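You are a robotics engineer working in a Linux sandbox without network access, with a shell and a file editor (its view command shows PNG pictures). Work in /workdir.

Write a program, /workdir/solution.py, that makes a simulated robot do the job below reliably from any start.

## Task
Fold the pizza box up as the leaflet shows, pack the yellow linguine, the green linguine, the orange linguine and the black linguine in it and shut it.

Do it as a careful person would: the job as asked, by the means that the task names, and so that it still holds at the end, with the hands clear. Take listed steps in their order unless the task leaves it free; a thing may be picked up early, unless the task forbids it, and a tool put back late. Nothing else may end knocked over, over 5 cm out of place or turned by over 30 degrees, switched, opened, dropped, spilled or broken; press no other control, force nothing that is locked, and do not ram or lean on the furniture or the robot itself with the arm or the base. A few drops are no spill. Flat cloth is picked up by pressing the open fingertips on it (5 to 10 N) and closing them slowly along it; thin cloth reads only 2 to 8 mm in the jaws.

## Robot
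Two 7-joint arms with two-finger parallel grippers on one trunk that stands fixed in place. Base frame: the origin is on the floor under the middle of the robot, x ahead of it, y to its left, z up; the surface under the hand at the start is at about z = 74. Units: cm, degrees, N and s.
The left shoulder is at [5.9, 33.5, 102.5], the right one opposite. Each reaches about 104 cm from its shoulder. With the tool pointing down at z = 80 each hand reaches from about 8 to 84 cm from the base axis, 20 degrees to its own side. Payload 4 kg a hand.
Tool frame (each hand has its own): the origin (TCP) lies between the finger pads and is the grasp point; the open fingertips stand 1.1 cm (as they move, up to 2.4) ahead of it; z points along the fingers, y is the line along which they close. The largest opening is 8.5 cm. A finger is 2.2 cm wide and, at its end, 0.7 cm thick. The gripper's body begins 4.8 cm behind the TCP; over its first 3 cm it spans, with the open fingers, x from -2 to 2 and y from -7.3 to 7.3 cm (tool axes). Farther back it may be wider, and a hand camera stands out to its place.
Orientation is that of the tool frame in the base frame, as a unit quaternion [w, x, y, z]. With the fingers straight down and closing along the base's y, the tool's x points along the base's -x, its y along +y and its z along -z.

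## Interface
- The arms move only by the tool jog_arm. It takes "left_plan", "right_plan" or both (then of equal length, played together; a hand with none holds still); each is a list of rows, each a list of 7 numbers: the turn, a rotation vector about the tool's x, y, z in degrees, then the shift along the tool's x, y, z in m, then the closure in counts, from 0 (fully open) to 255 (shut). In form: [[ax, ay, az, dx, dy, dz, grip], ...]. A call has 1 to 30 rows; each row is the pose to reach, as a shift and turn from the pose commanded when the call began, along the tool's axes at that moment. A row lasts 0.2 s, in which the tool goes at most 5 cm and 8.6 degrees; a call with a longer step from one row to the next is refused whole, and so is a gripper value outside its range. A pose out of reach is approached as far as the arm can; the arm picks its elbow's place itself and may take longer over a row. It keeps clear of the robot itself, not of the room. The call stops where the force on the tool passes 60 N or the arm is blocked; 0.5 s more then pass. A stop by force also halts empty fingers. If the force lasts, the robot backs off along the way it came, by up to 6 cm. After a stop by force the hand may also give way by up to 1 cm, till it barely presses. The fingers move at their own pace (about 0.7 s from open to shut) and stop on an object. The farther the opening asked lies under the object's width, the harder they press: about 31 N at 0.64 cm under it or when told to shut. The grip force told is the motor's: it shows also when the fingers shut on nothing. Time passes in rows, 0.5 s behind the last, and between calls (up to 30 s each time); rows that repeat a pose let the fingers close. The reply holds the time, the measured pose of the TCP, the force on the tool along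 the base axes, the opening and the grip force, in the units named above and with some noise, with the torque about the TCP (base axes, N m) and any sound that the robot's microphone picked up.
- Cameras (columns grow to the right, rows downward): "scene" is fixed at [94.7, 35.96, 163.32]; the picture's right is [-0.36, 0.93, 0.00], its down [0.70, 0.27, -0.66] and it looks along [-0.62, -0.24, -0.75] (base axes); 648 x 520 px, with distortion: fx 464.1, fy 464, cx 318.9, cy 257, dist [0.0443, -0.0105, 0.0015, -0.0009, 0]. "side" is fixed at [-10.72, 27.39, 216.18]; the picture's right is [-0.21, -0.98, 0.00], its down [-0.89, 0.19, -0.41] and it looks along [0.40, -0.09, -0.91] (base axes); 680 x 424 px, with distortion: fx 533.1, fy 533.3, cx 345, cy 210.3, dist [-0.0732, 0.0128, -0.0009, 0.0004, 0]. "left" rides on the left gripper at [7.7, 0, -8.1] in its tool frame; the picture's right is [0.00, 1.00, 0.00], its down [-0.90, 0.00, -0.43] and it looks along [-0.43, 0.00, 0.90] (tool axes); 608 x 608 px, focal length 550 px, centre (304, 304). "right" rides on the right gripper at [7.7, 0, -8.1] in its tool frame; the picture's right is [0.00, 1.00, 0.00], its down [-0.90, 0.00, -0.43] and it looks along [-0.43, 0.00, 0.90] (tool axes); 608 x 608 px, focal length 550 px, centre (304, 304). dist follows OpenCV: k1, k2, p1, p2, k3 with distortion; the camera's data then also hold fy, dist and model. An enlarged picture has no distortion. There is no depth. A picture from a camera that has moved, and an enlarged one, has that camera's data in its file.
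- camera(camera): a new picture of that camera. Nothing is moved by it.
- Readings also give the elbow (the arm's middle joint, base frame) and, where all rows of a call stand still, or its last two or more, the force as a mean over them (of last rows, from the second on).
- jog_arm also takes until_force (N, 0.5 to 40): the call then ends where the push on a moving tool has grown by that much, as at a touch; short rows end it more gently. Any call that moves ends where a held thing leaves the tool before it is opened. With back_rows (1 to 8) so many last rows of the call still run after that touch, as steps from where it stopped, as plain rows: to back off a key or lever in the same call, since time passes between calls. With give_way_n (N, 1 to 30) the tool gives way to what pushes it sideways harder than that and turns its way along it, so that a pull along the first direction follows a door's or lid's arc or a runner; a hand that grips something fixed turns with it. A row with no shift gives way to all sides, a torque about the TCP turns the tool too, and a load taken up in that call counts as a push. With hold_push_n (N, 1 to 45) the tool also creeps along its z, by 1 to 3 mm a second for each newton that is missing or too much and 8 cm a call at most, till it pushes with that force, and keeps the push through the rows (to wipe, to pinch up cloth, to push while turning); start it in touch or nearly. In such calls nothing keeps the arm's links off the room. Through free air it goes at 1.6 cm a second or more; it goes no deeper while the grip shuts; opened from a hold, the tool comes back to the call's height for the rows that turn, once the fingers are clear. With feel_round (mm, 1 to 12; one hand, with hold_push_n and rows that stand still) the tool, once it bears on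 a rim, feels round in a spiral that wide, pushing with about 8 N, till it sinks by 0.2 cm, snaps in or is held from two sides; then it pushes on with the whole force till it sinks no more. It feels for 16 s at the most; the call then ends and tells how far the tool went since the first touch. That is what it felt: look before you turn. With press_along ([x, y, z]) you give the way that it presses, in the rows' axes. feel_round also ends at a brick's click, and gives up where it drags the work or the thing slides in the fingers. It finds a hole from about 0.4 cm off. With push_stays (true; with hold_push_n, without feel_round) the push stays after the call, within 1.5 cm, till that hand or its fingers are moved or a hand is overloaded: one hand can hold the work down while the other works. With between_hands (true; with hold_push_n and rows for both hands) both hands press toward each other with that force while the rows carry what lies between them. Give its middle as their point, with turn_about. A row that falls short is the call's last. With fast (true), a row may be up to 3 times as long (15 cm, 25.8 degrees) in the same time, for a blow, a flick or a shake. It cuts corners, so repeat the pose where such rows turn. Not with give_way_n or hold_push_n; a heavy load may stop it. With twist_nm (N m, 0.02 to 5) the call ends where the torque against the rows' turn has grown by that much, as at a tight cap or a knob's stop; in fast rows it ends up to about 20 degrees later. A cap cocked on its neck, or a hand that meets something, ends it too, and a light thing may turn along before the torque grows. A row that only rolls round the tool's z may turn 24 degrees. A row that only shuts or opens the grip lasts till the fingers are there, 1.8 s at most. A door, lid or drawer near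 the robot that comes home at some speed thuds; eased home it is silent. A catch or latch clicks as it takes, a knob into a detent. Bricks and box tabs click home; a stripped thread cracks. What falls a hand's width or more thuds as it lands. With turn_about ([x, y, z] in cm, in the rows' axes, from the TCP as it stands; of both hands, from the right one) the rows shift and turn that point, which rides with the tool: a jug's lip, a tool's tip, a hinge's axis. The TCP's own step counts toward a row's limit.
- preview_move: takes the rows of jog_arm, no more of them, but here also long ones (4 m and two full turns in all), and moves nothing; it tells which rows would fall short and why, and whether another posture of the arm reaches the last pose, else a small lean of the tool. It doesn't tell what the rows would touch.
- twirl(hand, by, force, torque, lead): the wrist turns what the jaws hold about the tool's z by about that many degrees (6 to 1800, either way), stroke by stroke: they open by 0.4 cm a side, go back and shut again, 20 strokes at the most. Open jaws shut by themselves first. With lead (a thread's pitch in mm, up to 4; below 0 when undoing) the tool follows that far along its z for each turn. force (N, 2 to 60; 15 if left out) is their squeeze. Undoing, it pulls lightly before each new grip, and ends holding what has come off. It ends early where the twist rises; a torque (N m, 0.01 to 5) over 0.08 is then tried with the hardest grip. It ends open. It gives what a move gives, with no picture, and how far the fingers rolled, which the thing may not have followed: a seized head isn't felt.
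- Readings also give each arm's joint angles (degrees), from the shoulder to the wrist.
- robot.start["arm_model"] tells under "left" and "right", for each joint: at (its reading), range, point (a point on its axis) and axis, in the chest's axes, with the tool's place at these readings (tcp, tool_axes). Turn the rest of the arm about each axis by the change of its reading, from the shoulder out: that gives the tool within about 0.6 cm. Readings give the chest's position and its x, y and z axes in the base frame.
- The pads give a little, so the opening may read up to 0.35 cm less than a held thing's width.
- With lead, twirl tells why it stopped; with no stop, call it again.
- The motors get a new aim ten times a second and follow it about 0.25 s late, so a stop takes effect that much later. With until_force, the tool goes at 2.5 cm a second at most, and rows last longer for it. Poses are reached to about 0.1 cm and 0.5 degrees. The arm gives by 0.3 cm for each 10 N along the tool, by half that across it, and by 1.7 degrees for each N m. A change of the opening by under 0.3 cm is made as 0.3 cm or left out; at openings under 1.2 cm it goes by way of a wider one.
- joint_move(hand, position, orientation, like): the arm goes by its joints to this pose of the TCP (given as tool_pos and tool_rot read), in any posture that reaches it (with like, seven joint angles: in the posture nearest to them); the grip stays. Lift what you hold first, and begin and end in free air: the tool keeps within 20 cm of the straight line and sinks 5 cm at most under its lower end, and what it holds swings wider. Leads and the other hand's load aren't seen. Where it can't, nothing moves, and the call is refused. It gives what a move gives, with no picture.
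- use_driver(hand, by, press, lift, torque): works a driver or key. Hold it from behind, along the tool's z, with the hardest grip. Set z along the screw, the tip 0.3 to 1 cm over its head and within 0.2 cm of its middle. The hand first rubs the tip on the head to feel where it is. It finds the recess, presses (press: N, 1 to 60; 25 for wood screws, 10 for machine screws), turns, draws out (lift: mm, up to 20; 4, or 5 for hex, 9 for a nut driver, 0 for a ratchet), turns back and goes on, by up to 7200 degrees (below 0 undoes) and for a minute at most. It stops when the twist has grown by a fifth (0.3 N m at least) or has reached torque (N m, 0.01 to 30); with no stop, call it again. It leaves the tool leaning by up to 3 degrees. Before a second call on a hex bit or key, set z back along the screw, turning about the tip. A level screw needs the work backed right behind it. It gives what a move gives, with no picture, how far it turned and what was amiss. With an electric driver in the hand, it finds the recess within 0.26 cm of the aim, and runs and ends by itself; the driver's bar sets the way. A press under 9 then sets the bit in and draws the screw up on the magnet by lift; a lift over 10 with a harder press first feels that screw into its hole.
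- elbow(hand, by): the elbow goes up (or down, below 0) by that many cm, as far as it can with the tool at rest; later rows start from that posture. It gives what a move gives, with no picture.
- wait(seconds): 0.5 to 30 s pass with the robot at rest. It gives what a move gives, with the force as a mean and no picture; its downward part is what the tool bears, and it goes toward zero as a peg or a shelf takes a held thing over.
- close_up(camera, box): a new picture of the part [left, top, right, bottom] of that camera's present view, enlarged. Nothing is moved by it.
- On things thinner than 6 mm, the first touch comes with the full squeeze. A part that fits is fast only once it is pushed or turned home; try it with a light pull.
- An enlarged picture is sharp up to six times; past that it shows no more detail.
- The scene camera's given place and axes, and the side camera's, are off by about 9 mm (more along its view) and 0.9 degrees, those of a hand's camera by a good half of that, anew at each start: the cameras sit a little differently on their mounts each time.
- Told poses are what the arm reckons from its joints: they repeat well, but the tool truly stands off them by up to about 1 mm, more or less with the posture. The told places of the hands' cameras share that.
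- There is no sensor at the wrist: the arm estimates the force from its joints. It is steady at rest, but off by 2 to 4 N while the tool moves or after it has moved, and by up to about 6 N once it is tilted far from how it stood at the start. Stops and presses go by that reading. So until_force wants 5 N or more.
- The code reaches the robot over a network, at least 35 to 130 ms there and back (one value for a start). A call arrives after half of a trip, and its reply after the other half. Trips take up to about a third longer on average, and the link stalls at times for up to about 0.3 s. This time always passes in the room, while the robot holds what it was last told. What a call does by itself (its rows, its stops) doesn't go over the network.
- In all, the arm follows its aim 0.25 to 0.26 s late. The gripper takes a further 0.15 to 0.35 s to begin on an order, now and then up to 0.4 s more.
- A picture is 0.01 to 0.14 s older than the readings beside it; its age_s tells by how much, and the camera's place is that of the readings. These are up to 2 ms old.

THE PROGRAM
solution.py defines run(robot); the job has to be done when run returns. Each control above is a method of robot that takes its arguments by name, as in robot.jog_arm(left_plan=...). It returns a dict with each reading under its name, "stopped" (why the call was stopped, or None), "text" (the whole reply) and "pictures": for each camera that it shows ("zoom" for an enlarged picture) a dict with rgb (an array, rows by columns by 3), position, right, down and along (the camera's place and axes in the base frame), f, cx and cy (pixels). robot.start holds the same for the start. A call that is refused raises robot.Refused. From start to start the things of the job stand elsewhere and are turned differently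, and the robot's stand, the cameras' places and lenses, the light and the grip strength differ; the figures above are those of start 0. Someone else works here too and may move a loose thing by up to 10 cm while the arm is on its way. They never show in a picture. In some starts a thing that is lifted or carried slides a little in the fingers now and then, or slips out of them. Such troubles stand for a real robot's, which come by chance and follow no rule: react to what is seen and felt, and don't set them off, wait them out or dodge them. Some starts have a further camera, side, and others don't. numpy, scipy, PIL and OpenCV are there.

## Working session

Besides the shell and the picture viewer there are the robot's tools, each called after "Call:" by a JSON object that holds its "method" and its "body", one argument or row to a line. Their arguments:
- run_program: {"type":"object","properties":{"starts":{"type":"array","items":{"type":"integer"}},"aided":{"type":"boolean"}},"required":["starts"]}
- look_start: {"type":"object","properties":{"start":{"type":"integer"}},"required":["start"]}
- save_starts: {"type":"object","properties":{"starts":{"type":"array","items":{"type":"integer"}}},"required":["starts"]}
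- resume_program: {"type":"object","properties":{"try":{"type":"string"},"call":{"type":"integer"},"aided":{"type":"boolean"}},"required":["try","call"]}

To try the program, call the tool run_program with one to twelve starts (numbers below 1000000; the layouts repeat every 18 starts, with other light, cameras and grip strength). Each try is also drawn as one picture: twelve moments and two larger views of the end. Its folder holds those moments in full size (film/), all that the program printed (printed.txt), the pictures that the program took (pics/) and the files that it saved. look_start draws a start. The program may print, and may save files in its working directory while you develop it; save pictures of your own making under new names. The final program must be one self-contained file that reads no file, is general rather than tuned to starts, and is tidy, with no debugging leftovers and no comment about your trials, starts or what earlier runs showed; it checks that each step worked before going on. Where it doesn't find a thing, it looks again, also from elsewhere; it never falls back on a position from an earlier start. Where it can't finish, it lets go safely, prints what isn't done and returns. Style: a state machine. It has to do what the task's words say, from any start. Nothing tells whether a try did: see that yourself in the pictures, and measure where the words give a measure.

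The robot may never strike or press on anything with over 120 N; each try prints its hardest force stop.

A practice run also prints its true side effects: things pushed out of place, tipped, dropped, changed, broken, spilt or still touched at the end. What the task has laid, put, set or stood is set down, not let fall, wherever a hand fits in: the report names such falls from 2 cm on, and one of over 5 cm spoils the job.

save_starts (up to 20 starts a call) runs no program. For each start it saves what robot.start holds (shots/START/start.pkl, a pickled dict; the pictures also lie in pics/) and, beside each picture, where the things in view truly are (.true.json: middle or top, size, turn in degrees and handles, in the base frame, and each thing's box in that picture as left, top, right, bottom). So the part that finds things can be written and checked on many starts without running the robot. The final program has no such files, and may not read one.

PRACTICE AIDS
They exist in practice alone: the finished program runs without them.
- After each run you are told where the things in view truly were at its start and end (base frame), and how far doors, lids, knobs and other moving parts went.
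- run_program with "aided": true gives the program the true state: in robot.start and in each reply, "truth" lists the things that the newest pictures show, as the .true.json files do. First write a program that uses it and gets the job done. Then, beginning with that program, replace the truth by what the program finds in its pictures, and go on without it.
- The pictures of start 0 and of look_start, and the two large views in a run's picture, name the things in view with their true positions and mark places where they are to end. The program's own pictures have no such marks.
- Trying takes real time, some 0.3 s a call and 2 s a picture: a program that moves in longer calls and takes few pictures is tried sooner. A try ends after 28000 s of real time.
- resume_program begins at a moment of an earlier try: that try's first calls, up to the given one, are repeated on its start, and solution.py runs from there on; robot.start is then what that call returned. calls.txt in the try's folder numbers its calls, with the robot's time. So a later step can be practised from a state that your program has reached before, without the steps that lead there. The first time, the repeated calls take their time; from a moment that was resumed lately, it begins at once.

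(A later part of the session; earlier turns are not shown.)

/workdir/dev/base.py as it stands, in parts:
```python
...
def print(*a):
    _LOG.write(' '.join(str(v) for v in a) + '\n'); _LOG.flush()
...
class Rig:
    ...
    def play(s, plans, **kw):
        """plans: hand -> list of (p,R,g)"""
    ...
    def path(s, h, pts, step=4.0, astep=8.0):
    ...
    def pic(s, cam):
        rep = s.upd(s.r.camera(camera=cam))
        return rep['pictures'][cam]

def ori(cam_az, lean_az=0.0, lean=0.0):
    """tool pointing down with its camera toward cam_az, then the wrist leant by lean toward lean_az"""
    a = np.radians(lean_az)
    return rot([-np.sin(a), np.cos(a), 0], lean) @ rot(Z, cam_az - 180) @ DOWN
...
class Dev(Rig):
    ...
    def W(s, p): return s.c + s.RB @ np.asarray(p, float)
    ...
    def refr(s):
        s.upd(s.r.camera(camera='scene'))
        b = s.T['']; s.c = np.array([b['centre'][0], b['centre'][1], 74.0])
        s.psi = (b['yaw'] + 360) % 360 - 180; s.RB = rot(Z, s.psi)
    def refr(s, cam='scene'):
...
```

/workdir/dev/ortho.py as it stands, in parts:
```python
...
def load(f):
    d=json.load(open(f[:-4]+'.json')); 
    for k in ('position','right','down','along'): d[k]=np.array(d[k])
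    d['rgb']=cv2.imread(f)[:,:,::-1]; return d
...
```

```bash
cd /workdir && cat > dev/e3.py <<'E'
MOUNT = np.array([7.7, 0, -8.1])
def run(robot):
    g = Dev(robot); g.refr(); out = []
    def at(h, cam, R):
        return g.path(h, [(np.array(cam, float) - R @ MOUNT, R, 0)], 5, 8.5)
    def snap(h, tag):
        p = g.pic(h); out.append(dict(p, hand=h, tag=tag, w=g.last[h + '_grip_width']))
    R = ori(180, 0, 12)
    g.play({'right': at('right', (28, -36, 124), R), 'left': at('left', (28, 6, 124), R)}); snap('right', 'survey'); snap('left', 'survey')
    g.play({'right': at('right', (44, -30, 124), R), 'left': at('left', (42, 10, 124), R)}); snap('right', 'survey'); snap('left', 'survey')
    def view(h, T, hgt, az, lam=0):
        R = ori(az, az + 180, lam); d = R @ np.array([-0.34, 0, 0.94])
        g.play({h: at(h, g.W(T) - d * hgt / -d[2], R)}); snap(h, 'cal')
    g.play({'left': at('left', (35, 40, 120), ori(200))})
    view('right', (0, -18, 0), 36, 180); view('right', (-2, -12, 0), 30, 90); view('right', (-4, -18, 0), 24, 0); view('right', (-8, -12, 0), 18, 90)
    g.play({'right': at('right', (35, -50, 120), ori(120))})
    view('left', (0, 6, 0), 36, 180); view('left', (-2, 10, 0), 30, 270); view('left', (-4, 10, 0), 24, 360); view('left', (-6, 13, 0), 18, 225)
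    pickle.dump(dict(pics=out, c=g.c, psi=g.psi), open('views.pkl', 'wb'))
E
cat dev/base.py dev/e3.py > solution.py
```

```text
(no output)
```

Call:
{"method": "run_program", "body": {
  "starts": [18,19,20,21,22,23,24,25,26],
  "aided": true
}}

```text
start 18: the program ran to its end; ended at 34 s after 25 calls; force stops 0; side effects: none; picture: runs/043_start18/film.png
truly, at the start (base frame, cm): pizza box middle [38.1, -6.5, 74.1], turned -167.0 degrees; linguine middle [44.1, 33.6, 76.5], turned 148.0 degrees; pizza box inside top [38.1, -6.7, 74.3], turned -167.0 degrees; linguine middle [36.8, 38.1, 76.5], turned -142.0 degrees; linguine middle [39.2, 25.8, 76.5], turned -72.0 degrees; linguine middle [31.9, 30.3, 76.5], turned -2.0 degrees; thumb nut middle [58.5, 46.0, 77.3], turned 90.0 degrees; press piston middle [50.5, 47.5, 75.4], turned 90.0 degrees; thumb nut middle [58.5, 40.0, 77.3], turned 90.0 degrees; press spindle middle [65.5, 43.0, 78.2], turned 90.0 degrees; press bridge middle [50.0, 59.5, 74.7], turned -90.0 degrees; pizza box front wall middle [35.6, 4.0, 74.1], turned to -0.0 degrees (shut 90.0, open 0.0); pizza box wall top middle [35.0, 6.4, 74.1], turned to -0.0 degrees (shut 90.0, open 0.0); pizza box inner wall middle [34.5, 8.8, 74.1], turned to 0.0 degrees (shut 90.0, open 0.0); pasta dough middle [51.5, 70.0, 76.5], turned 90.0 degrees; press parts block middle [65.5, 43.0, 75.8], turned -90.0 degrees
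truly, at the end (base frame, cm): pizza box middle [38.1, -6.5, 74.1], turned -167.0 degrees; linguine middle [44.1, 33.6, 76.5], turned 148.0 degrees; pizza box inside top [38.1, -6.7, 74.3], turned -167.0 degrees; linguine middle [36.8, 38.1, 76.5], turned -142.0 degrees; linguine middle [39.2, 25.8, 76.5], turned -72.0 degrees; linguine middle [31.9, 30.3, 76.5], turned -2.0 degrees; pizza box front wall middle [35.6, 4.0, 74.1], turned to -0.0 degrees (shut 90.0, open 0.0); pizza box wall top middle [35.0, 6.4, 74.1], turned to -0.0 degrees (shut 90.0, open 0.0); pizza box inner wall middle [34.5, 8.8, 74.1], turned to 0.0 degrees (shut 90.0, open 0.0); pizza box right front ear middle [25.5, 1.9, 74.1], turned to -0.0 degrees (shut 90.0, open 0.0); pizza box right side middle [28.0, -8.9, 74.1], turned to 0.0 degrees (shut 90.0, open 0.0); pizza box left front ear middle [45.6, 6.6, 74.1], turned to -0.0 degrees (shut 90.0, open 0.0); pizza box left side middle [48.1, -4.2, 74.1], turned to 0.0 degrees (shut 90.0, open 0.0); pizza box back wall middle [40.5, -17.1, 74.1], turned to -0.0 degrees (shut 90.0, open 0.0); pizza box right back ear middle [30.5, -19.3, 74.1], turned to 0.0 degrees (shut 90.0, open 0.0); pizza box left back ear middle [50.5, -14.7, 74.1], turned to 0.0 degrees (shut 90.0, open 0.0)
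truly, parts that move: pizza box front wall turns from 90 (shut) to 0 (open) degrees: -0 at the start, -0 to -0 on the way, -0 at the end; pizza box wall top turns from 90 (shut) to 0 (open) degrees: -0 at the start, -0 to -0 on the way, -0 at the end; pizza box inner wall turns from 90 (shut) to 0 (open) degrees: 0 at the start, 0 to 0 on the way, 0 at the end; pizza box right lid wing turns from 90 (shut) to 0 (open) degrees: 0 at the start, 0 to 0 on the way, 0 at the end; pizza box left front ear turns from 90 (shut) to 0 (open) degrees: -0 at the start, -0 to -0 on the way, -0 at the end; pizza box right front ear turns from 90 (shut) to 0 (open) degrees: -0 at the start, -0 to -0 on the way, -0 at the end; pizza box lid flap turns from 90 (shut) to 0 (open) degrees: 0 at the start, 0 to 0 on the way, 0 at the end; pizza box lid turns from 90 (shut) to 0 (open) degrees: 0 at the start, 0 to 0 on the way, 0 at the end

start 19: the program ran to its end; ended at 32 s after 25 calls; force stops 0; side effects: none; picture: runs/043_start19/film.png
truly, at the start (base frame, cm): pizza box middle [50.5, -24.3, 74.1], turned -173.0 degrees; linguine middle [41.1, 14.8, 76.5], turned -62.0 degrees; pizza box inside top [50.5, -24.5, 74.3], turned -173.0 degrees; linguine middle [45.2, 7.2, 76.5], turned 8.0 degrees; linguine middle [49.2, 19.1, 76.5], turned 78.0 degrees; linguine middle [53.3, 11.5, 76.5], turned 148.0 degrees; pizza box front wall middle [49.1, -13.6, 74.1], turned to -0.0 degrees (shut 90.0, open 0.0); pizza box wall top middle [48.8, -11.1, 74.1], turned to -0.0 degrees (shut 90.0, open 0.0); pasta nest board middle [47.2, 13.1, 74.5], turned 118.0 degrees; pizza box inner wall middle [48.5, -8.7, 74.1], turned to 0.0 degrees (shut 90.0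, open 0.0); pizza box left front ear middle [59.3, -12.1, 74.1], turned to -0.0 degrees (shut 90.0, open 0.0); pizza box left side middle [60.7, -23.1, 74.1], turned to 0.0 degrees (shut 90.0, open 0.0); pizza box right front ear middle [38.9, -14.7, 74.1], turned to -0.0 degrees (shut 90.0, open 0.0); pizza box right side middle [40.2, -25.6, 74.1], turned to 0.0 degrees (shut 90.0, open 0.0); pizza box back wall middle [51.8, -35.1, 74.1], turned to -0.0 degrees (shut 90.0, open 0.0); pizza box left back ear middle [62.0, -33.8, 74.1], turned to 0.0 degrees (shut 90.0, open 0.0)
truly, at the end (base frame, cm): pizza box middle [50.5, -24.3, 74.1], turned -173.0 degrees; linguine middle [41.1, 14.8, 76.5], turned -62.0 degrees; pizza box inside top [50.5, -24.5, 74.3], turned -173.0 degrees; linguine middle [45.2, 7.2, 76.5], turned 8.0 degrees; linguine middle [49.2, 19.1, 76.5], turned 78.0 degrees; linguine middle [53.3, 11.5, 76.5], turned 148.0 degrees; pizza box wall top middle [48.8, -11.1, 74.1], turned to -0.0 degrees (shut 90.0, open 0.0); pizza box inner wall middle [48.5, -8.7, 74.1], turned to 0.0 degrees (shut 90.0, open 0.0); pizza box front wall middle [49.1, -13.6, 74.1], turned to -0.0 degrees (shut 90.0, open 0.0); pizza box right front ear middle [38.9, -14.7, 74.1], turned to -0.0 degrees (shut 90.0, open 0.0); pizza box right side middle [40.2, -25.6, 74.1], turned to 0.0 degrees (shut 90.0, open 0.0); pizza box left front ear middle [59.3, -12.1, 74.1], turned to -0.0 degrees (shut 90.0, open 0.0); pizza box left side middle [60.7, -23.1, 74.1], turned to 0.0 degrees (shut 90.0, open 0.0); pasta nest board middle [47.2, 13.1, 74.5], turned 118.0 degrees; pizza box back wall middle [51.8, -35.1, 74.1], turned to -0.0 degrees (shut 90.0, open 0.0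); pizza box right back ear middle [41.6, -36.3, 74.1], turned to 0.0 degrees (shut 90.0, open 0.0)
truly, parts that move: pizza box front wall turns from 90 (shut) to 0 (open) degrees: -0 at the start, -0 to -0 on the way, -0 at the end; pizza box wall top turns from 90 (shut) to 0 (open) degrees: -0 at the start, -0 to -0 on the way, -0 at the end; pizza box inner wall turns from 90 (shut) to 0 (open) degrees: 0 at the start, 0 to 0 on the way, 0 at the end; pizza box left front ear turns from 90 (shut) to 0 (open) degrees: -0 at the start, -0 to -0 on the way, -0 at the end; pizza box left side turns from 90 (shut) to 0 (open) degrees: 0 at the start, 0 to 0 on the way, 0 at the end; pizza box right front ear turns from 90 (shut) to 0 (open) degrees: -0 at the start, -0 to -0 on the way, -0 at the end; pizza box right side turns from 90 (shut) to 0 (open) degrees: 0 at the start, 0 to 0 on the way, 0 at the end; pizza box back wall turns from 90 (shut) to 0 (open) degrees: -0 at the start, -0 to -0 on the way, -0 at the end

start 20: the program ran to its end; ended at 34 s after 25 calls; force stops 0; side effects: none; picture: runs/043_start20/film.png
truly, at the start (base frame, cm): pizza box middle [47.7, -26.6, 74.1], turned 152.0 degrees; linguine middle [45.0, 14.1, 76.5], turned -132.0 degrees; pizza box inside top [47.6, -26.8, 74.3], turned 152.0 degrees; linguine middle [39.3, 7.7, 76.5], turned -62.0 degrees; linguine middle [51.9, 8.0, 76.5], turned 8.0 degrees; linguine middle [46.2, 1.6, 76.5], turned 78.0 degrees; pasta nest board middle [45.6, 7.8, 74.5], turned 48.0 degrees; pizza box front wall middle [52.7, -17.0, 74.1], turned to -0.0 degrees (shut 90.0, open 0.0); pizza box right side middle [38.5, -21.8, 74.1], turned to 0.0 degrees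 (shut 90.0, open 0.0); pizza box left side middle [56.8, -31.4, 74.1], turned to 0.0 degrees (shut 90.0, open 0.0); pizza box wall top middle [53.9, -14.8, 74.1], turned to -0.0 degrees (shut 90.0, open 0.0); pizza box back wall middle [42.6, -36.2, 74.1], turned to -0.0 degrees (shut 90.0, open 0.0); pizza box right front ear middle [43.7, -12.0, 74.1], turned to -0.0 degrees (shut 90.0, open 0.0); pizza box inner wall middle [55.0, -12.6, 74.1], turned to 0.0 degrees (shut 90.0, open 0.0); pizza box left front ear middle [61.9, -21.6, 74.1], turned to -0.0 degrees (shut 90.0, open 0.0); pizza box right back ear middle [33.5, -31.3, 74.1], turned to 0.0 degrees (shut 90.0, open 0.0)
truly, at the end (base frame, cm): pizza box middle [47.7, -26.6, 74.1], turned 152.0 degrees; linguine middle [45.0, 14.1, 76.5], turned -132.0 degrees; pizza box inside top [47.6, -26.8, 74.3], turned 152.0 degrees; linguine middle [39.3, 7.7, 76.5], turned -62.0 degrees; linguine middle [51.9, 8.0, 76.5], turned 8.0 degrees; linguine middle [46.2, 1.6, 76.5], turned 78.0 degrees; pizza box right front ear middle [43.7, -12.0, 74.1], turned to -0.0 degrees (shut 90.0, open 0.0); pizza box wall top middle [53.9, -14.8, 74.1], turned to -0.0 degrees (shut 90.0, open 0.0); pizza box inner wall middle [55.0, -12.6, 74.1], turned to 0.0 degrees (shut 90.0, open 0.0); pizza box front wall middle [52.7, -17.0, 74.1], turned to -0.0 degrees (shut 90.0, open 0.0); pizza box right side middle [38.5, -21.8, 74.1], turned to 0.0 degrees (shut 90.0, open 0.0); pizza box left front ear middle [61.9, -21.6, 74.1], turned to -0.0 degrees (shut 90.0, open 0.0); pasta nest board middle [45.6, 7.8, 74.5], turned 48.0 degrees; pizza box left side middle [56.8, -31.4, 74.1], turned to 0.0 degrees (shut 90.0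, open 0.0); pizza box right back ear middle [33.5, -31.3, 74.1], turned to 0.0 degrees (shut 90.0, open 0.0); pizza box back wall middle [42.6, -36.2, 74.1], turned to -0.0 degrees (shut 90.0, open 0.0)
truly, parts that move: pizza box front wall turns from 90 (shut) to 0 (open) degrees: -0 at the start, -0 to -0 on the way, -0 at the end; pizza box right side turns from 90 (shut) to 0 (open) degrees: 0 at the start, 0 to 0 on the way, 0 at the end; pizza box left side turns from 90 (shut) to 0 (open) degrees: 0 at the start, 0 to 0 on the way, 0 at the end; pizza box wall top turns from 90 (shut) to 0 (open) degrees: -0 at the start, -0 to -0 on the way, -0 at the end; pizza box back wall turns from 90 (shut) to 0 (open) degrees: -0 at the start, -0 to -0 on the way, -0 at the end; pizza box right front ear turns from 90 (shut) to 0 (open) degrees: -0 at the start, -0 to -0 on the way, -0 at the end; pizza box inner wall turns from 90 (shut) to 0 (open) degrees: 0 at the start, 0 to 0 on the way, 0 at the end; pizza box left front ear turns from 90 (shut) to 0 (open) degrees: -0 at the start, -0 to -0 on the way, -0 at the end

start 21: the program ran to its end; ended at 28 s after 25 calls; force stops 0; side effects: none; picture: runs/043_start21/film.png
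truly, at the start (base frame, cm): pizza box middle [51.9, -17.4, 74.1], turned 156.0 degrees; linguine middle [61.7, 11.6, 76.5], turned 80.0 degrees; pizza box inside top [51.8, -17.6, 74.3], turned 156.0 degrees; linguine middle [63.3, 20.1, 76.5], turned 150.0 degrees; linguine middle [52.6, 13.3, 76.5], turned -140.0 degrees; linguine middle [54.2, 21.8, 76.5], turned -70.0 degrees; pizza box right side middle [42.4, -13.3, 74.1], turned to 0.0 degrees (shut 90.0, open 0.0); pizza box back wall middle [47.5, -27.3, 74.1], turned to -0.0 degrees (shut 90.0, open 0.0); pizza box left side middle [61.3, -21.6, 74.1], turned to 0.0 degrees (shut 90.0, open 0.0); pizza box front wall middle [56.3, -7.6, 74.1], turned to -0.0 degrees (shut 90.0, open 0.0); pizza box wall top middle [57.3, -5.3, 74.1], turned to -0.0 degrees (shut 90.0, open 0.0); press piston middle [65.5, 37.5, 75.4], turned 90.0 degrees; pizza box right back ear middle [38.1, -23.1, 74.1], turned to 0.0 degrees (shut 90.0, open 0.0); pizza box left back ear middle [56.9, -31.5, 74.1], turned to 0.0 degrees (shut 90.0, open 0.0); pizza box right front ear middle [46.9, -3.2, 74.1], turned to -0.0 degrees (shut 90.0, open 0.0); pizza box left front ear middle [65.8, -11.6, 74.1], turned to -0.0 degrees (shut 90.0, open 0.0)
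truly, at the end (base frame, cm): pizza box middle [51.9, -17.4, 74.1], turned 156.0 degrees; linguine middle [61.7, 11.6, 76.5], turned 80.0 degrees; pizza box inside top [51.8, -17.6, 74.3], turned 156.0 degrees; linguine middle [63.3, 20.1, 76.5], turned 150.0 degrees; linguine middle [52.6, 13.3, 76.5], turned -140.0 degrees; linguine middle [54.2, 21.8, 76.5], turned -70.0 degrees; pizza box right front ear middle [46.9, -3.2, 74.1], turned to -0.0 degrees (shut 90.0, open 0.0); pizza box right side middle [42.4, -13.3, 74.1], turned to 0.0 degrees (shut 90.0, open 0.0); pizza box front wall middle [56.3, -7.6, 74.1], turned to -0.0 degrees (shut 90.0, open 0.0); pizza box wall top middle [57.3, -5.3, 74.1], turned to -0.0 degrees (shut 90.0, open 0.0); pizza box inner wall middle [58.3, -3.0, 74.1], turned to 0.0 degrees (shut 90.0, open 0.0); pizza box right back ear middle [38.1, -23.1, 74.1], turned to 0.0 degrees (shut 90.0, open 0.0); pizza box back wall middle [47.5, -27.3, 74.1], turned to -0.0 degrees (shut 90.0, open 0.0); pizza box left front ear middle [65.8, -11.6, 74.1], turned to -0.0 degrees (shut 90.0, open 0.0); pizza box left side middle [61.3, -21.6, 74.1], turned to 0.0 degrees (shut 90.0, open 0.0); pasta nest board middle [57.9, 16.7, 74.5], turned -100.0 degrees
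truly, parts that move: pizza box right side turns from 90 (shut) to 0 (open) degrees: 0 at the start, 0 to 0 on the way, 0 at the end; pizza box back wall turns from 90 (shut) to 0 (open) degrees: -0 at the start, -0 to -0 on the way, -0 at the end; pizza box left side turns from 90 (shut) to 0 (open) degrees: 0 at the start, 0 to 0 on the way, 0 at the end; pizza box front wall turns from 90 (shut) to 0 (open) degrees: -0 at the start, -0 to -0 on the way, -0 at the end; pizza box wall top turns from 90 (shut) to 0 (open) degrees: -0 at the start, -0 to -0 on the way, -0 at the end; pizza box right back ear turns from 90 (shut) to 0 (open) degrees: 0 at the start, 0 to 0 on the way, 0 at the end; pizza box left back ear turns from 90 (shut) to 0 (open) degrees: 0 at the start, 0 to 0 on the way, 0 at the end; pizza box right front ear turns from 90 (shut) to 0 (open) degrees: -0 at the start, -0 to -0 on the way, -0 at the end

start 22: the program ran to its end; ended at 37 s after 25 calls; force stops 0; side effects: none; picture: runs/043_start22/film.png
truly, at the start (base frame, cm): pizza box middle [37.6, -21.1, 74.1], turned 163.0 degrees; linguine middle [46.2, 17.3, 76.5], turned -133.0 degrees; pizza box inside top [37.5, -21.3, 74.3], turned 163.0 degrees; linguine middle [40.4, 10.9, 76.5], turned -63.0 degrees; linguine middle [52.9, 11.1, 76.5], turned 7.0 degrees; linguine middle [47.1, 4.7, 76.5], turned 77.0 degrees; thumb nut middle [63.5, 25.0, 77.3], turned 90.0 degrees; pasta nest board middle [46.7, 11.0, 74.5], turned 47.0 degrees; thumb nut middle [63.5, 31.0, 77.3], turned 90.0 degrees; press spindle middle [70.5, 28.0, 78.2], turned 90.0 degrees; press piston middle [55.5, 32.5, 75.4], turned 90.0 degrees; pizza box front wall middle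 [40.8, -10.8, 74.1], turned to -0.0 degrees (shut 90.0, open 0.0); pizza box left side middle [47.4, -24.2, 74.1], turned to 0.0 degrees (shut 90.0, open 0.0); pizza box left front ear middle [50.7, -13.6, 74.1], turned to -0.0 degrees (shut 90.0, open 0.0); pizza box wall top middle [41.5, -8.4, 74.1], turned to -0.0 degrees (shut 90.0, open 0.0); pizza box inner wall middle [42.2, -6.0, 74.1], turned to 0.0 degrees (shut 90.0, open 0.0)
truly, at the end (base frame, cm): pizza box middle [37.6, -21.1, 74.1], turned 163.0 degrees; linguine middle [46.2, 17.3, 76.5], turned -133.0 degrees; pizza box inside top [37.5, -21.3, 74.3], turned 163.0 degrees; linguine middle [40.4, 10.9, 76.5], turned -63.0 degrees; linguine middle [52.9, 11.1, 76.5], turned 7.0 degrees; linguine middle [47.1, 4.7, 76.5], turned 77.0 degrees; pizza box wall top middle [41.5, -8.4, 74.1], turned to -0.0 degrees (shut 90.0, open 0.0); pizza box right front ear middle [31.0, -7.5, 74.1], turned to -0.0 degrees (shut 90.0, open 0.0); pizza box inner wall middle [42.2, -6.0, 74.1], turned to 0.0 degrees (shut 90.0, open 0.0); pizza box front wall middle [40.8, -10.8, 74.1], turned to -0.0 degrees (shut 90.0, open 0.0); pizza box right side middle [27.7, -18.1, 74.1], turned to 0.0 degrees (shut 90.0, open 0.0); pizza box left front ear middle [50.7, -13.6, 74.1], turned to -0.0 degrees (shut 90.0, open 0.0); pasta nest board middle [46.7, 11.0, 74.5], turned 47.0 degrees; pizza box left side middle [47.4, -24.2, 74.1], turned to 0.0 degrees (shut 90.0, open 0.0); pizza box right back ear middle [24.6, -28.3, 74.1], turned to 0.0 degrees (shut 90.0, open 0.0); pizza box back wall middle [34.4, -31.4, 74.1], turned to -0.0 degrees (shut 90.0, open 0.0)
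truly, parts that move: pizza box front wall turns from 90 (shut) to 0 (open) degrees: -0 at the start, -0 to -0 on the way, -0 at the end; pizza box left side turns from 90 (shut) to 0 (open) degrees: 0 at the start, 0 to 0 on the way, 0 at the end; pizza box left front ear turns from 90 (shut) to 0 (open) degrees: -0 at the start, -0 to -0 on the way, -0 at the end; pizza box wall top turns from 90 (shut) to 0 (open) degrees: -0 at the start, -0 to -0 on the way, -0 at the end; pizza box inner wall turns from 90 (shut) to 0 (open) degrees: 0 at the start, 0 to 0 on the way, 0 at the end; pizza box back wall turns from 90 (shut) to 0 (open) degrees: -0 at the start, -0 to -0 on the way, -0 at the end; pizza box lid turns from 90 (shut) to 0 (open) degrees: -0 at the start, -0 to -0 on the way, -0 at the end; pizza box left lid wing turns from 90 (shut) to 0 (open) degrees: 0 at the start, 0 to 0 on the way, 0 at the end

start 23: the program ran to its end; ended at 36 s after 25 calls; force stops 0; side effects: none; picture: runs/043_start23/film.png
truly, at the start (base frame, cm): pizza box middle [62.4, -21.8, 74.1], turned 157.0 degrees; linguine middle [59.4, 15.5, 76.5], turned -167.0 degrees; pizza box inside top [62.4, -22.0, 74.3], turned 157.0 degrees; linguine middle [51.0, 13.5, 76.5], turned -97.0 degrees; linguine middle [61.5, 6.5, 76.5], turned -27.0 degrees; linguine middle [53.1, 4.6, 76.5], turned 43.0 degrees; pizza box back wall middle [58.2, -31.8, 74.1], turned to -0.0 degrees (shut 90.0, open 0.0); pizza box right back ear middle [48.8, -27.8, 74.1], turned to 0.0 degrees (shut 90.0, open 0.0); pizza box lid middle [54.2, -41.3, 74.1], turned to 0.0 degrees (shut 90.0, open 0.0); pizza box right side middle [52.9, -17.8, 74.1], turned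 to 0.0 degrees (shut 90.0, open 0.0); pizza box right lid wing middle [45.5, -38.0, 74.1], turned to 0.0 degrees (shut 90.0, open 0.0); pizza box left back ear middle [67.7, -35.8, 74.1], turned to 0.0 degrees (shut 90.0, open 0.0); pasta nest board middle [56.2, 10.0, 74.5], turned 13.0 degrees; pizza box left side middle [71.9, -25.8, 74.1], turned to 0.0 degrees (shut 90.0, open 0.0); pizza box left lid wing middle [62.7, -45.2, 74.1], turned to 0.0 degrees (shut 90.0, open 0.0); pizza box front wall middle [66.6, -11.9, 74.1], turned to -0.0 degrees (shut 90.0, open 0.0)
truly, at the end (base frame, cm): pizza box middle [62.4, -21.8, 74.1], turned 157.0 degrees; linguine middle [59.4, 15.5, 76.5], turned -167.0 degrees; pizza box inside top [62.4, -22.0, 74.3], turned 157.0 degrees; linguine middle [51.0, 13.5, 76.5], turned -97.0 degrees; linguine middle [61.5, 6.5, 76.5], turned -27.0 degrees; linguine middle [53.1, 4.6, 76.5], turned 43.0 degrees; pizza box right front ear middle [57.2, -7.7, 74.1], turned to -0.0 degrees (shut 90.0, open 0.0); pasta nest board middle [56.2, 10.0, 74.5], turned 13.0 degrees; pizza box inner wall middle [68.5, -7.3, 74.1], turned to 0.0 degrees (shut 90.0, open 0.0); pizza box wall top middle [67.6, -9.6, 74.1], turned to -0.0 degrees (shut 90.0, open 0.0); pizza box front wall middle [66.6, -11.9, 74.1], turned to -0.0 degrees (shut 90.0, open 0.0); pizza box right side middle [52.9, -17.8, 74.1], turned to 0.0 degrees (shut 90.0, open 0.0); pizza box left front ear middle [76.2, -15.7, 74.1], turned to -0.0 degrees (shut 90.0, open 0.0); napkin middle [83.1, 4.7, 75.7], its own corners [[87.5, 7.3, 74.1], [92.5, 1.0, 74.1], [80.9, -1.8, 74.1], [76.5, 13.5, 74.1]], 27% lying open; thumb nut middle [73.5, 25.0, 77.3], turned 90.0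 degrees; pizza box left side middle [71.9, -25.8, 74.1], turned to 0.0 degrees (shut 90.0, open 0.0)
truly, parts that move: pizza box back wall turns from 90 (shut) to 0 (open) degrees: -0 at the start, -0 to -0 on the way, -0 at the end; pizza box right back ear turns from 90 (shut) to 0 (open) degrees: 0 at the start, 0 to 0 on the way, 0 at the end; pizza box lid turns from 90 (shut) to 0 (open) degrees: 0 at the start, 0 to 0 on the way, 0 at the end; pizza box right side turns from 90 (shut) to 0 (open) degrees: 0 at the start, 0 to 0 on the way, 0 at the end; pizza box right lid wing turns from 90 (shut) to 0 (open) degrees: 0 at the start, 0 to 0 on the way, 0 at the end; pizza box left back ear turns from 90 (shut) to 0 (open) degrees: 0 at the start, 0 to 0 on the way, 0 at the end; pizza box left side turns from 90 (shut) to 0 (open) degrees: 0 at the start, 0 to 0 on the way, 0 at the end; pizza box left lid wing turns from 90 (shut) to 0 (open) degrees: 0 at the start, 0 to 0 on the way, 0 at the end

start 24: the program ran to its end; ended at 31 s after 25 calls; force stops 0; side effects: none; picture: runs/043_start24/film.png
truly, at the start (base frame, cm): pizza box middle [56.4, -7.6, 74.1], turned 169.0 degrees; linguine middle [44.1, 29.0, 76.5], turned -50.0 degrees; pizza box inside top [56.4, -7.8, 74.3], turned 169.0 degrees; linguine middle [49.6, 22.4, 76.5], turned 20.0 degrees; linguine middle [51.2, 34.9, 76.5], turned 90.0 degrees; linguine middle [56.7, 28.3, 76.5], turned 160.0 degrees; pasta nest board middle [50.4, 28.6, 74.5], turned 130.0 degrees; pizza box right side middle [46.3, -5.7, 74.1], turned to 0.0 degrees (shut 90.0, open 0.0); thumb nut middle [68.5, 40.0, 77.3], turned 90.0 degrees; press piston middle [60.5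, 47.5, 75.4], turned 90.0 degrees; thumb nut middle [68.5, 46.0, 77.3], turned 90.0 degrees; pizza box right back ear middle [44.3, -16.3, 74.1], turned to 0.0 degrees (shut 90.0, open 0.0); pizza box right front ear middle [48.3, 5.1, 74.1], turned to -0.0 degrees (shut 90.0, open 0.0); pizza box back wall middle [54.4, -18.3, 74.1], turned to -0.0 degrees (shut 90.0, open 0.0); pizza box front wall middle [58.4, 3.0, 74.1], turned to -0.0 degrees (shut 90.0, open 0.0); press spindle middle [75.5, 43.0, 78.2], turned 90.0 degrees
truly, at the end (base frame, cm): pizza box middle [56.4, -7.6, 74.1], turned 169.0 degrees; linguine middle [44.1, 29.0, 76.5], turned -50.0 degrees; pizza box inside top [56.4, -7.8, 74.3], turned 169.0 degrees; linguine middle [49.6, 22.4, 76.5], turned 20.0 degrees; linguine middle [51.2, 34.9, 76.5], turned 90.0 degrees; linguine middle [56.7, 28.3, 76.5], turned 160.0 degrees; pizza box right side middle [46.3, -5.7, 74.1], turned to 0.0 degrees (shut 90.0, open 0.0); pizza box right front ear middle [48.3, 5.1, 74.1], turned to -0.0 degrees (shut 90.0, open 0.0); pizza box front wall middle [58.4, 3.0, 74.1], turned to -0.0 degrees (shut 90.0, open 0.0); pizza box right back ear middle [44.3, -16.3, 74.1], turned to 0.0 degrees (shut 90.0, open 0.0); pizza box wall top middle [58.9, 5.5, 74.1], turned to -0.0 degrees (shut 90.0, open 0.0); pizza box back wall middle [54.4, -18.3, 74.1], turned to -0.0 degrees (shut 90.0, open 0.0); pizza box inner wall middle [59.3, 7.9, 74.1], turned to 0.0 degrees (shut 90.0, open 0.0); pizza box left side middle [66.6, -9.5, 74.1], turned to 0.0 degrees (shut 90.0, open 0.0); pizza box left front ear middle [68.6, 1.3, 74.1], turned to -0.0 degrees (shut 90.0, open 0.0); pizza box left back ear middle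 [64.5, -20.1, 74.1], turned to 0.0 degrees (shut 90.0, open 0.0)
truly, parts that move: pizza box right side turns from 90 (shut) to 0 (open) degrees: 0 at the start, 0 to 0 on the way, 0 at the end; pizza box right back ear turns from 90 (shut) to 0 (open) degrees: 0 at the start, 0 to 0 on the way, 0 at the end; pizza box right front ear turns from 90 (shut) to 0 (open) degrees: -0 at the start, -0 to -0 on the way, -0 at the end; pizza box back wall turns from 90 (shut) to 0 (open) degrees: -0 at the start, -0 to -0 on the way, -0 at the end; pizza box front wall turns from 90 (shut) to 0 (open) degrees: -0 at the start, -0 to -0 on the way, -0 at the end; pizza box right lid wing turns from 90 (shut) to 0 (open) degrees: 0 at the start, 0 to 0 on the way, 0 at the end; pizza box lid flap turns from 90 (shut) to 0 (open) degrees: 0 at the start, 0 to 0 on the way, 0 at the end; pizza box lid turns from 90 (shut) to 0 (open) degrees: 0 at the start, 0 to 0 on the way, 0 at the end

start 25: the program ran to its end; ended at 33 s after 25 calls; force stops 0; side effects: none; picture: runs/043_start25/film.png
truly, at the start (base frame, cm): pizza box middle [44.9, -14.1, 74.1], turned 167.0 degrees; linguine middle [39.7, 14.6, 76.5], turned 51.0 degrees; pizza box inside top [44.8, -14.3, 74.3], turned 167.0 degrees; linguine middle [45.1, 21.3, 76.5], turned 121.0 degrees; linguine middle [32.5, 20.4, 76.5], turned -169.0 degrees; linguine middle [37.9, 27.1, 76.5], turned -99.0 degrees; pizza box back wall middle [42.4, -24.7, 74.1], turned to -0.0 degrees (shut 90.0, open 0.0); thumb nut middle [63.5, 30.0, 77.3], turned 90.0 degrees; pizza box right side middle [34.8, -11.8, 74.1], turned to 0.0 degrees (shut 90.0, open 0.0); pasta nest board middle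 [38.8, 20.8, 74.5], turned -129.0 degrees; pizza box left side middle [54.9, -16.5, 74.1], turned to 0.0 degrees (shut 90.0, open 0.0); pizza box right back ear middle [32.4, -22.3, 74.1], turned to 0.0 degrees (shut 90.0, open 0.0); pizza box front wall middle [47.3, -3.6, 74.1], turned to -0.0 degrees (shut 90.0, open 0.0); thumb nut middle [63.5, 36.0, 77.3], turned 90.0 degrees; pizza box left back ear middle [52.4, -26.9, 74.1], turned to 0.0 degrees (shut 90.0, open 0.0); press piston middle [55.5, 37.5, 75.4], turned 90.0 degrees
truly, at the end (base frame, cm): pizza box middle [44.9, -14.1, 74.1], turned 167.0 degrees; linguine middle [39.7, 14.6, 76.5], turned 51.0 degrees; pizza box inside top [44.8, -14.3, 74.3], turned 167.0 degrees; linguine middle [45.1, 21.3, 76.5], turned 121.0 degrees; linguine middle [32.5, 20.4, 76.5], turned -169.0 degrees; linguine middle [37.9, 27.1, 76.5], turned -99.0 degrees; pizza box wall top middle [47.9, -1.1, 74.1], turned to -0.0 degrees (shut 90.0, open 0.0); pizza box right front ear middle [37.4, -1.0, 74.1], turned to -0.0 degrees (shut 90.0, open 0.0); pizza box inner wall middle [48.5, 1.2, 74.1], turned to 0.0 degrees (shut 90.0, open 0.0); pizza box front wall middle [47.3, -3.6, 74.1], turned to -0.0 degrees (shut 90.0, open 0.0); pizza box right side middle [34.8, -11.8, 74.1], turned to 0.0 degrees (shut 90.0, open 0.0); pizza box left front ear middle [57.4, -5.7, 74.1], turned to -0.0 degrees (shut 90.0, open 0.0); pasta nest board middle [38.8, 20.8, 74.5], turned -129.0 degrees; pizza box left side middle [54.9, -16.5, 74.1], turned to 0.0 degrees (shut 90.0, open 0.0); pizza box right back ear middle [32.4, -22.3, 74.1], turned to 0.0 degrees (shut 90.0, open 0.0); pizza box back wall middle [42.4, -24.7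, 74.1], turned to -0.0 degrees (shut 90.0, open 0.0)
truly, parts that move: pizza box back wall turns from 90 (shut) to 0 (open) degrees: -0 at the start, -0 to -0 on the way, -0 at the end; pizza box right side turns from 90 (shut) to 0 (open) degrees: 0 at the start, 0 to 0 on the way, 0 at the end; pizza box left side turns from 90 (shut) to 0 (open) degrees: 0 at the start, 0 to 0 on the way, 0 at the end; pizza box right back ear turns from 90 (shut) to 0 (open) degrees: 0 at the start, 0 to 0 on the way, 0 at the end; pizza box front wall turns from 90 (shut) to 0 (open) degrees: -0 at the start, -0 to -0 on the way, -0 at the end; pizza box left back ear turns from 90 (shut) to 0 (open) degrees: 0 at the start, 0 to 0 on the way, 0 at the end; pizza box right lid wing turns from 90 (shut) to 0 (open) degrees: 0 at the start, 0 to 0 on the way, 0 at the end; pizza box lid turns from 90 (shut) to 0 (open) degrees: 0 at the start, 0 to 0 on the way, 0 at the end

start 26: the program ran to its end; ended at 32 s after 25 calls; force stops 0; side effects: none; picture: runs/043_start26/film.png
truly, at the start (base frame, cm): pizza box middle [51.5, -4.1, 74.1], turned -160.0 degrees; linguine middle [44.8, 21.7, 76.5], turned 12.0 degrees; pizza box inside top [51.6, -4.3, 74.3], turned -160.0 degrees; linguine middle [53.2, 23.4, 76.5], turned 82.0 degrees; linguine middle [42.9, 30.7, 76.5], turned 152.0 degrees; linguine middle [51.4, 32.4, 76.5], turned -138.0 degrees; pizza box right side middle [41.8, -7.6, 74.1], turned to 0.0 degrees (shut 90.0, open 0.0); pizza box right back ear middle [45.5, -17.7, 74.1], turned to 0.0 degrees (shut 90.0, open 0.0); pasta nest board middle [48.1, 27.1, 74.5], turned -168.0 degrees; pizza box right front ear middle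 [38.1, 2.8, 74.1], turned to -0.0 degrees (shut 90.0, open 0.0); pizza box back wall middle [55.2, -14.3, 74.1], turned to -0.0 degrees (shut 90.0, open 0.0); pizza box front wall middle [47.8, 6.1, 74.1], turned to -0.0 degrees (shut 90.0, open 0.0); pizza box wall top middle [47.0, 8.4, 74.1], turned to -0.0 degrees (shut 90.0, open 0.0); pizza box left side middle [61.2, -0.6, 74.1], turned to 0.0 degrees (shut 90.0, open 0.0); pizza box inner wall middle [46.2, 10.7, 74.1], turned to 0.0 degrees (shut 90.0, open 0.0); thumb nut middle [68.5, 35.0, 77.3], turned 90.0 degrees
truly, at the end (base frame, cm): pizza box middle [51.5, -4.1, 74.1], turned -160.0 degrees; linguine middle [44.8, 21.7, 76.5], turned 12.0 degrees; pizza box inside top [51.6, -4.3, 74.3], turned -160.0 degrees; linguine middle [53.2, 23.4, 76.5], turned 82.0 degrees; linguine middle [42.9, 30.7, 76.5], turned 152.0 degrees; linguine middle [51.4, 32.4, 76.5], turned -138.0 degrees; pizza box wall top middle [47.0, 8.4, 74.1], turned to -0.0 degrees (shut 90.0, open 0.0); pizza box inner wall middle [46.2, 10.7, 74.1], turned to 0.0 degrees (shut 90.0, open 0.0); pizza box right front ear middle [38.1, 2.8, 74.1], turned to -0.0 degrees (shut 90.0, open 0.0); pizza box front wall middle [47.8, 6.1, 74.1], turned to -0.0 degrees (shut 90.0, open 0.0); pizza box right side middle [41.8, -7.6, 74.1], turned to 0.0 degrees (shut 90.0, open 0.0); pizza box left front ear middle [57.5, 9.8, 74.1], turned to -0.0 degrees (shut 90.0, open 0.0); pizza box left side middle [61.2, -0.6, 74.1], turned to 0.0 degrees (shut 90.0, open 0.0); pasta nest board middle [48.1, 27.1, 74.5], turned -168.0 degrees; pizza box right back ear middle [45.5, -17.7, 74.1], turned to 0.0 degrees (shut 90.0, open 0.0); pizza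 box back wall middle [55.2, -14.3, 74.1], turned to -0.0 degrees (shut 90.0, open 0.0)
truly, parts that move: pizza box right side turns from 90 (shut) to 0 (open) degrees: 0 at the start, 0 to 0 on the way, 0 at the end; pizza box right back ear turns from 90 (shut) to 0 (open) degrees: 0 at the start, 0 to 0 on the way, 0 at the end; pizza box right front ear turns from 90 (shut) to 0 (open) degrees: -0 at the start, -0 to -0 on the way, -0 at the end; pizza box back wall turns from 90 (shut) to 0 (open) degrees: -0 at the start, -0 to -0 on the way, -0 at the end; pizza box front wall turns from 90 (shut) to 0 (open) degrees: -0 at the start, -0 to -0 on the way, -0 at the end; pizza box wall top turns from 90 (shut) to 0 (open) degrees: -0 at the start, -0 to -0 on the way, -0 at the end; pizza box left side turns from 90 (shut) to 0 (open) degrees: 0 at the start, 0 to 0 on the way, 0 at the end; pizza box inner wall turns from 90 (shut) to 0 (open) degrees: 0 at the start, 0 to 0 on the way, 0 at the end
```

```bash
cd /workdir; ls runs | tail -9; for r in runs/04[3-9]* runs/05*; do echo $r; cat $r/log.txt | cut -c1-200; done
```

```text
043_start18
043_start19
043_start20
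043_start21
043_start22
043_start23
043_start24
043_start25
043_start26
runs/043_start18
  TXT left hand out of reach, approached as far as the arm can: row 10 (row 10: joint 6, 7 at its end (1 is at the shoulder); short by 3.3 cm and 1.0 degrees)
  TXT left hand out of reach, approached as far as the arm can: row 2 (row 2: joint 6, 7 at its end (1 is at the shoulder); short by 1.3 cm and 0.0 degrees)
  TXT left hand out of reach, approached as far as the arm can: row 10 (row 10: the arm would meet the robot's body; short by 4.7 cm and 2.0 degrees)
  TXT left hand out of reach, approached as far as the arm can: row 3 (row 3: joint 6, 7 at its end (1 is at the shoulder); short by 0.3 cm and 5.0 degrees)
  TXT left hand out of reach, approached as far as the arm can: row 1 (row 1: joint 6, 7 at its end (1 is at the shoulder); short by 0.5 cm and 8.0 degrees)
runs/043_start19
runs/043_start20
runs/043_start21
  TXT left hand out of reach, approached as far as the arm can: row 8 (row 8: joint 6, 7 at its end (1 is at the shoulder); short by 3.2 cm and 1.0 degrees)
  TXT left hand out of reach, approached as far as the arm can: row 2 (row 2: joint 6, 7 at its end (1 is at the shoulder); short by 2.5 cm and 0.0 degrees)
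  TXT left hand out of reach, approached as far as the arm can: row 10 (row 10: joint 6, 7 at its end (1 is at the shoulder); short by 1.0 cm and 0.0 degrees)
  TXT left hand out of reach, approached as far as the arm can: row 1 (row 1: joint 6, 7 at its end (1 is at the shoulder); short by 0.6 cm and 8.0 degrees)
  TXT left hand out of reach, approached as far as the arm can: row 1 (row 1: joint 6, 7 at its end (1 is at the shoulder); short by 0.6 cm and 8.0 degrees)
runs/043_start22
  TXT right hand out of reach, approached as far as the arm can: row 8 (row 8: joint 1, 7 at its end (1 is at the shoulder); short by 0.7 cm and 1.0 degrees)
runs/043_start23
  TXT left hand out of reach, approached as far as the arm can: row 12 (row 12: joint 4 at its end (1 is at the shoulder); short by 2.5 cm and 1.0 degrees)
runs/043_start24
  TXT left hand out of reach, approached as far as the arm can: row 8 (row 8: joint 6, 7 at its end (1 is at the shoulder); short by 3.1 cm and 1.0 degrees)
  TXT left hand out of reach, approached as far as the arm can: row 2 (row 2: joint 6, 7 at its end (1 is at the shoulder); short by 1.3 cm and 0.0 degrees)
  TXT left hand out of reach, approached as far as the arm can: row 1 (row 1: joint 6, 7 at its end (1 is at the shoulder); short by 0.4 cm and 5.0 degrees)
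  TXT left hand out of reach, approached as far as the arm can: row 1 (row 1: joint 6, 7 at its end (1 is at the shoulder); short by 0.6 cm and 8.0 degrees)
runs/043_start25
runs/043_start26
runs/05*cat: 'runs/05*/log.txt': No such file or directory
```

```bash
cd /workdir
python3 - <<'E'
import pickle,cv2,numpy as np
rows=[]
for s in (18,20,23,26):
    d=pickle.load(open(f'runs/043_start{s}/views.pkl','rb'))
    ims=[cv2.resize(d['pics'][i]['rgb'][:,:,::-1],(280,280),interpolation=cv2.INTER_AREA) for i in (0,1,2,4,7,9)]
    rows.append(np.hstack(ims))
print({k:v for k,v in d['pics'][0].items() if k!='rgb'})
cv2.imwrite('m.jpg',np.vstack(rows))
E
```

```text
{'position': array([ 28.06, -35.99, 124.03]), 'right': array([-0.0034,  1.    , -0.0035]), 'down': array([0.9711, 0.0041, 0.2389]), 'along': array([ 0.2389, -0.0027, -0.9711]), 'f': 550.0, 'cx': 304.0, 'cy': 304.0, 'age_s': 0.029, 'hand': 'right', 'tag': 'survey', 'w': 8.53}
```

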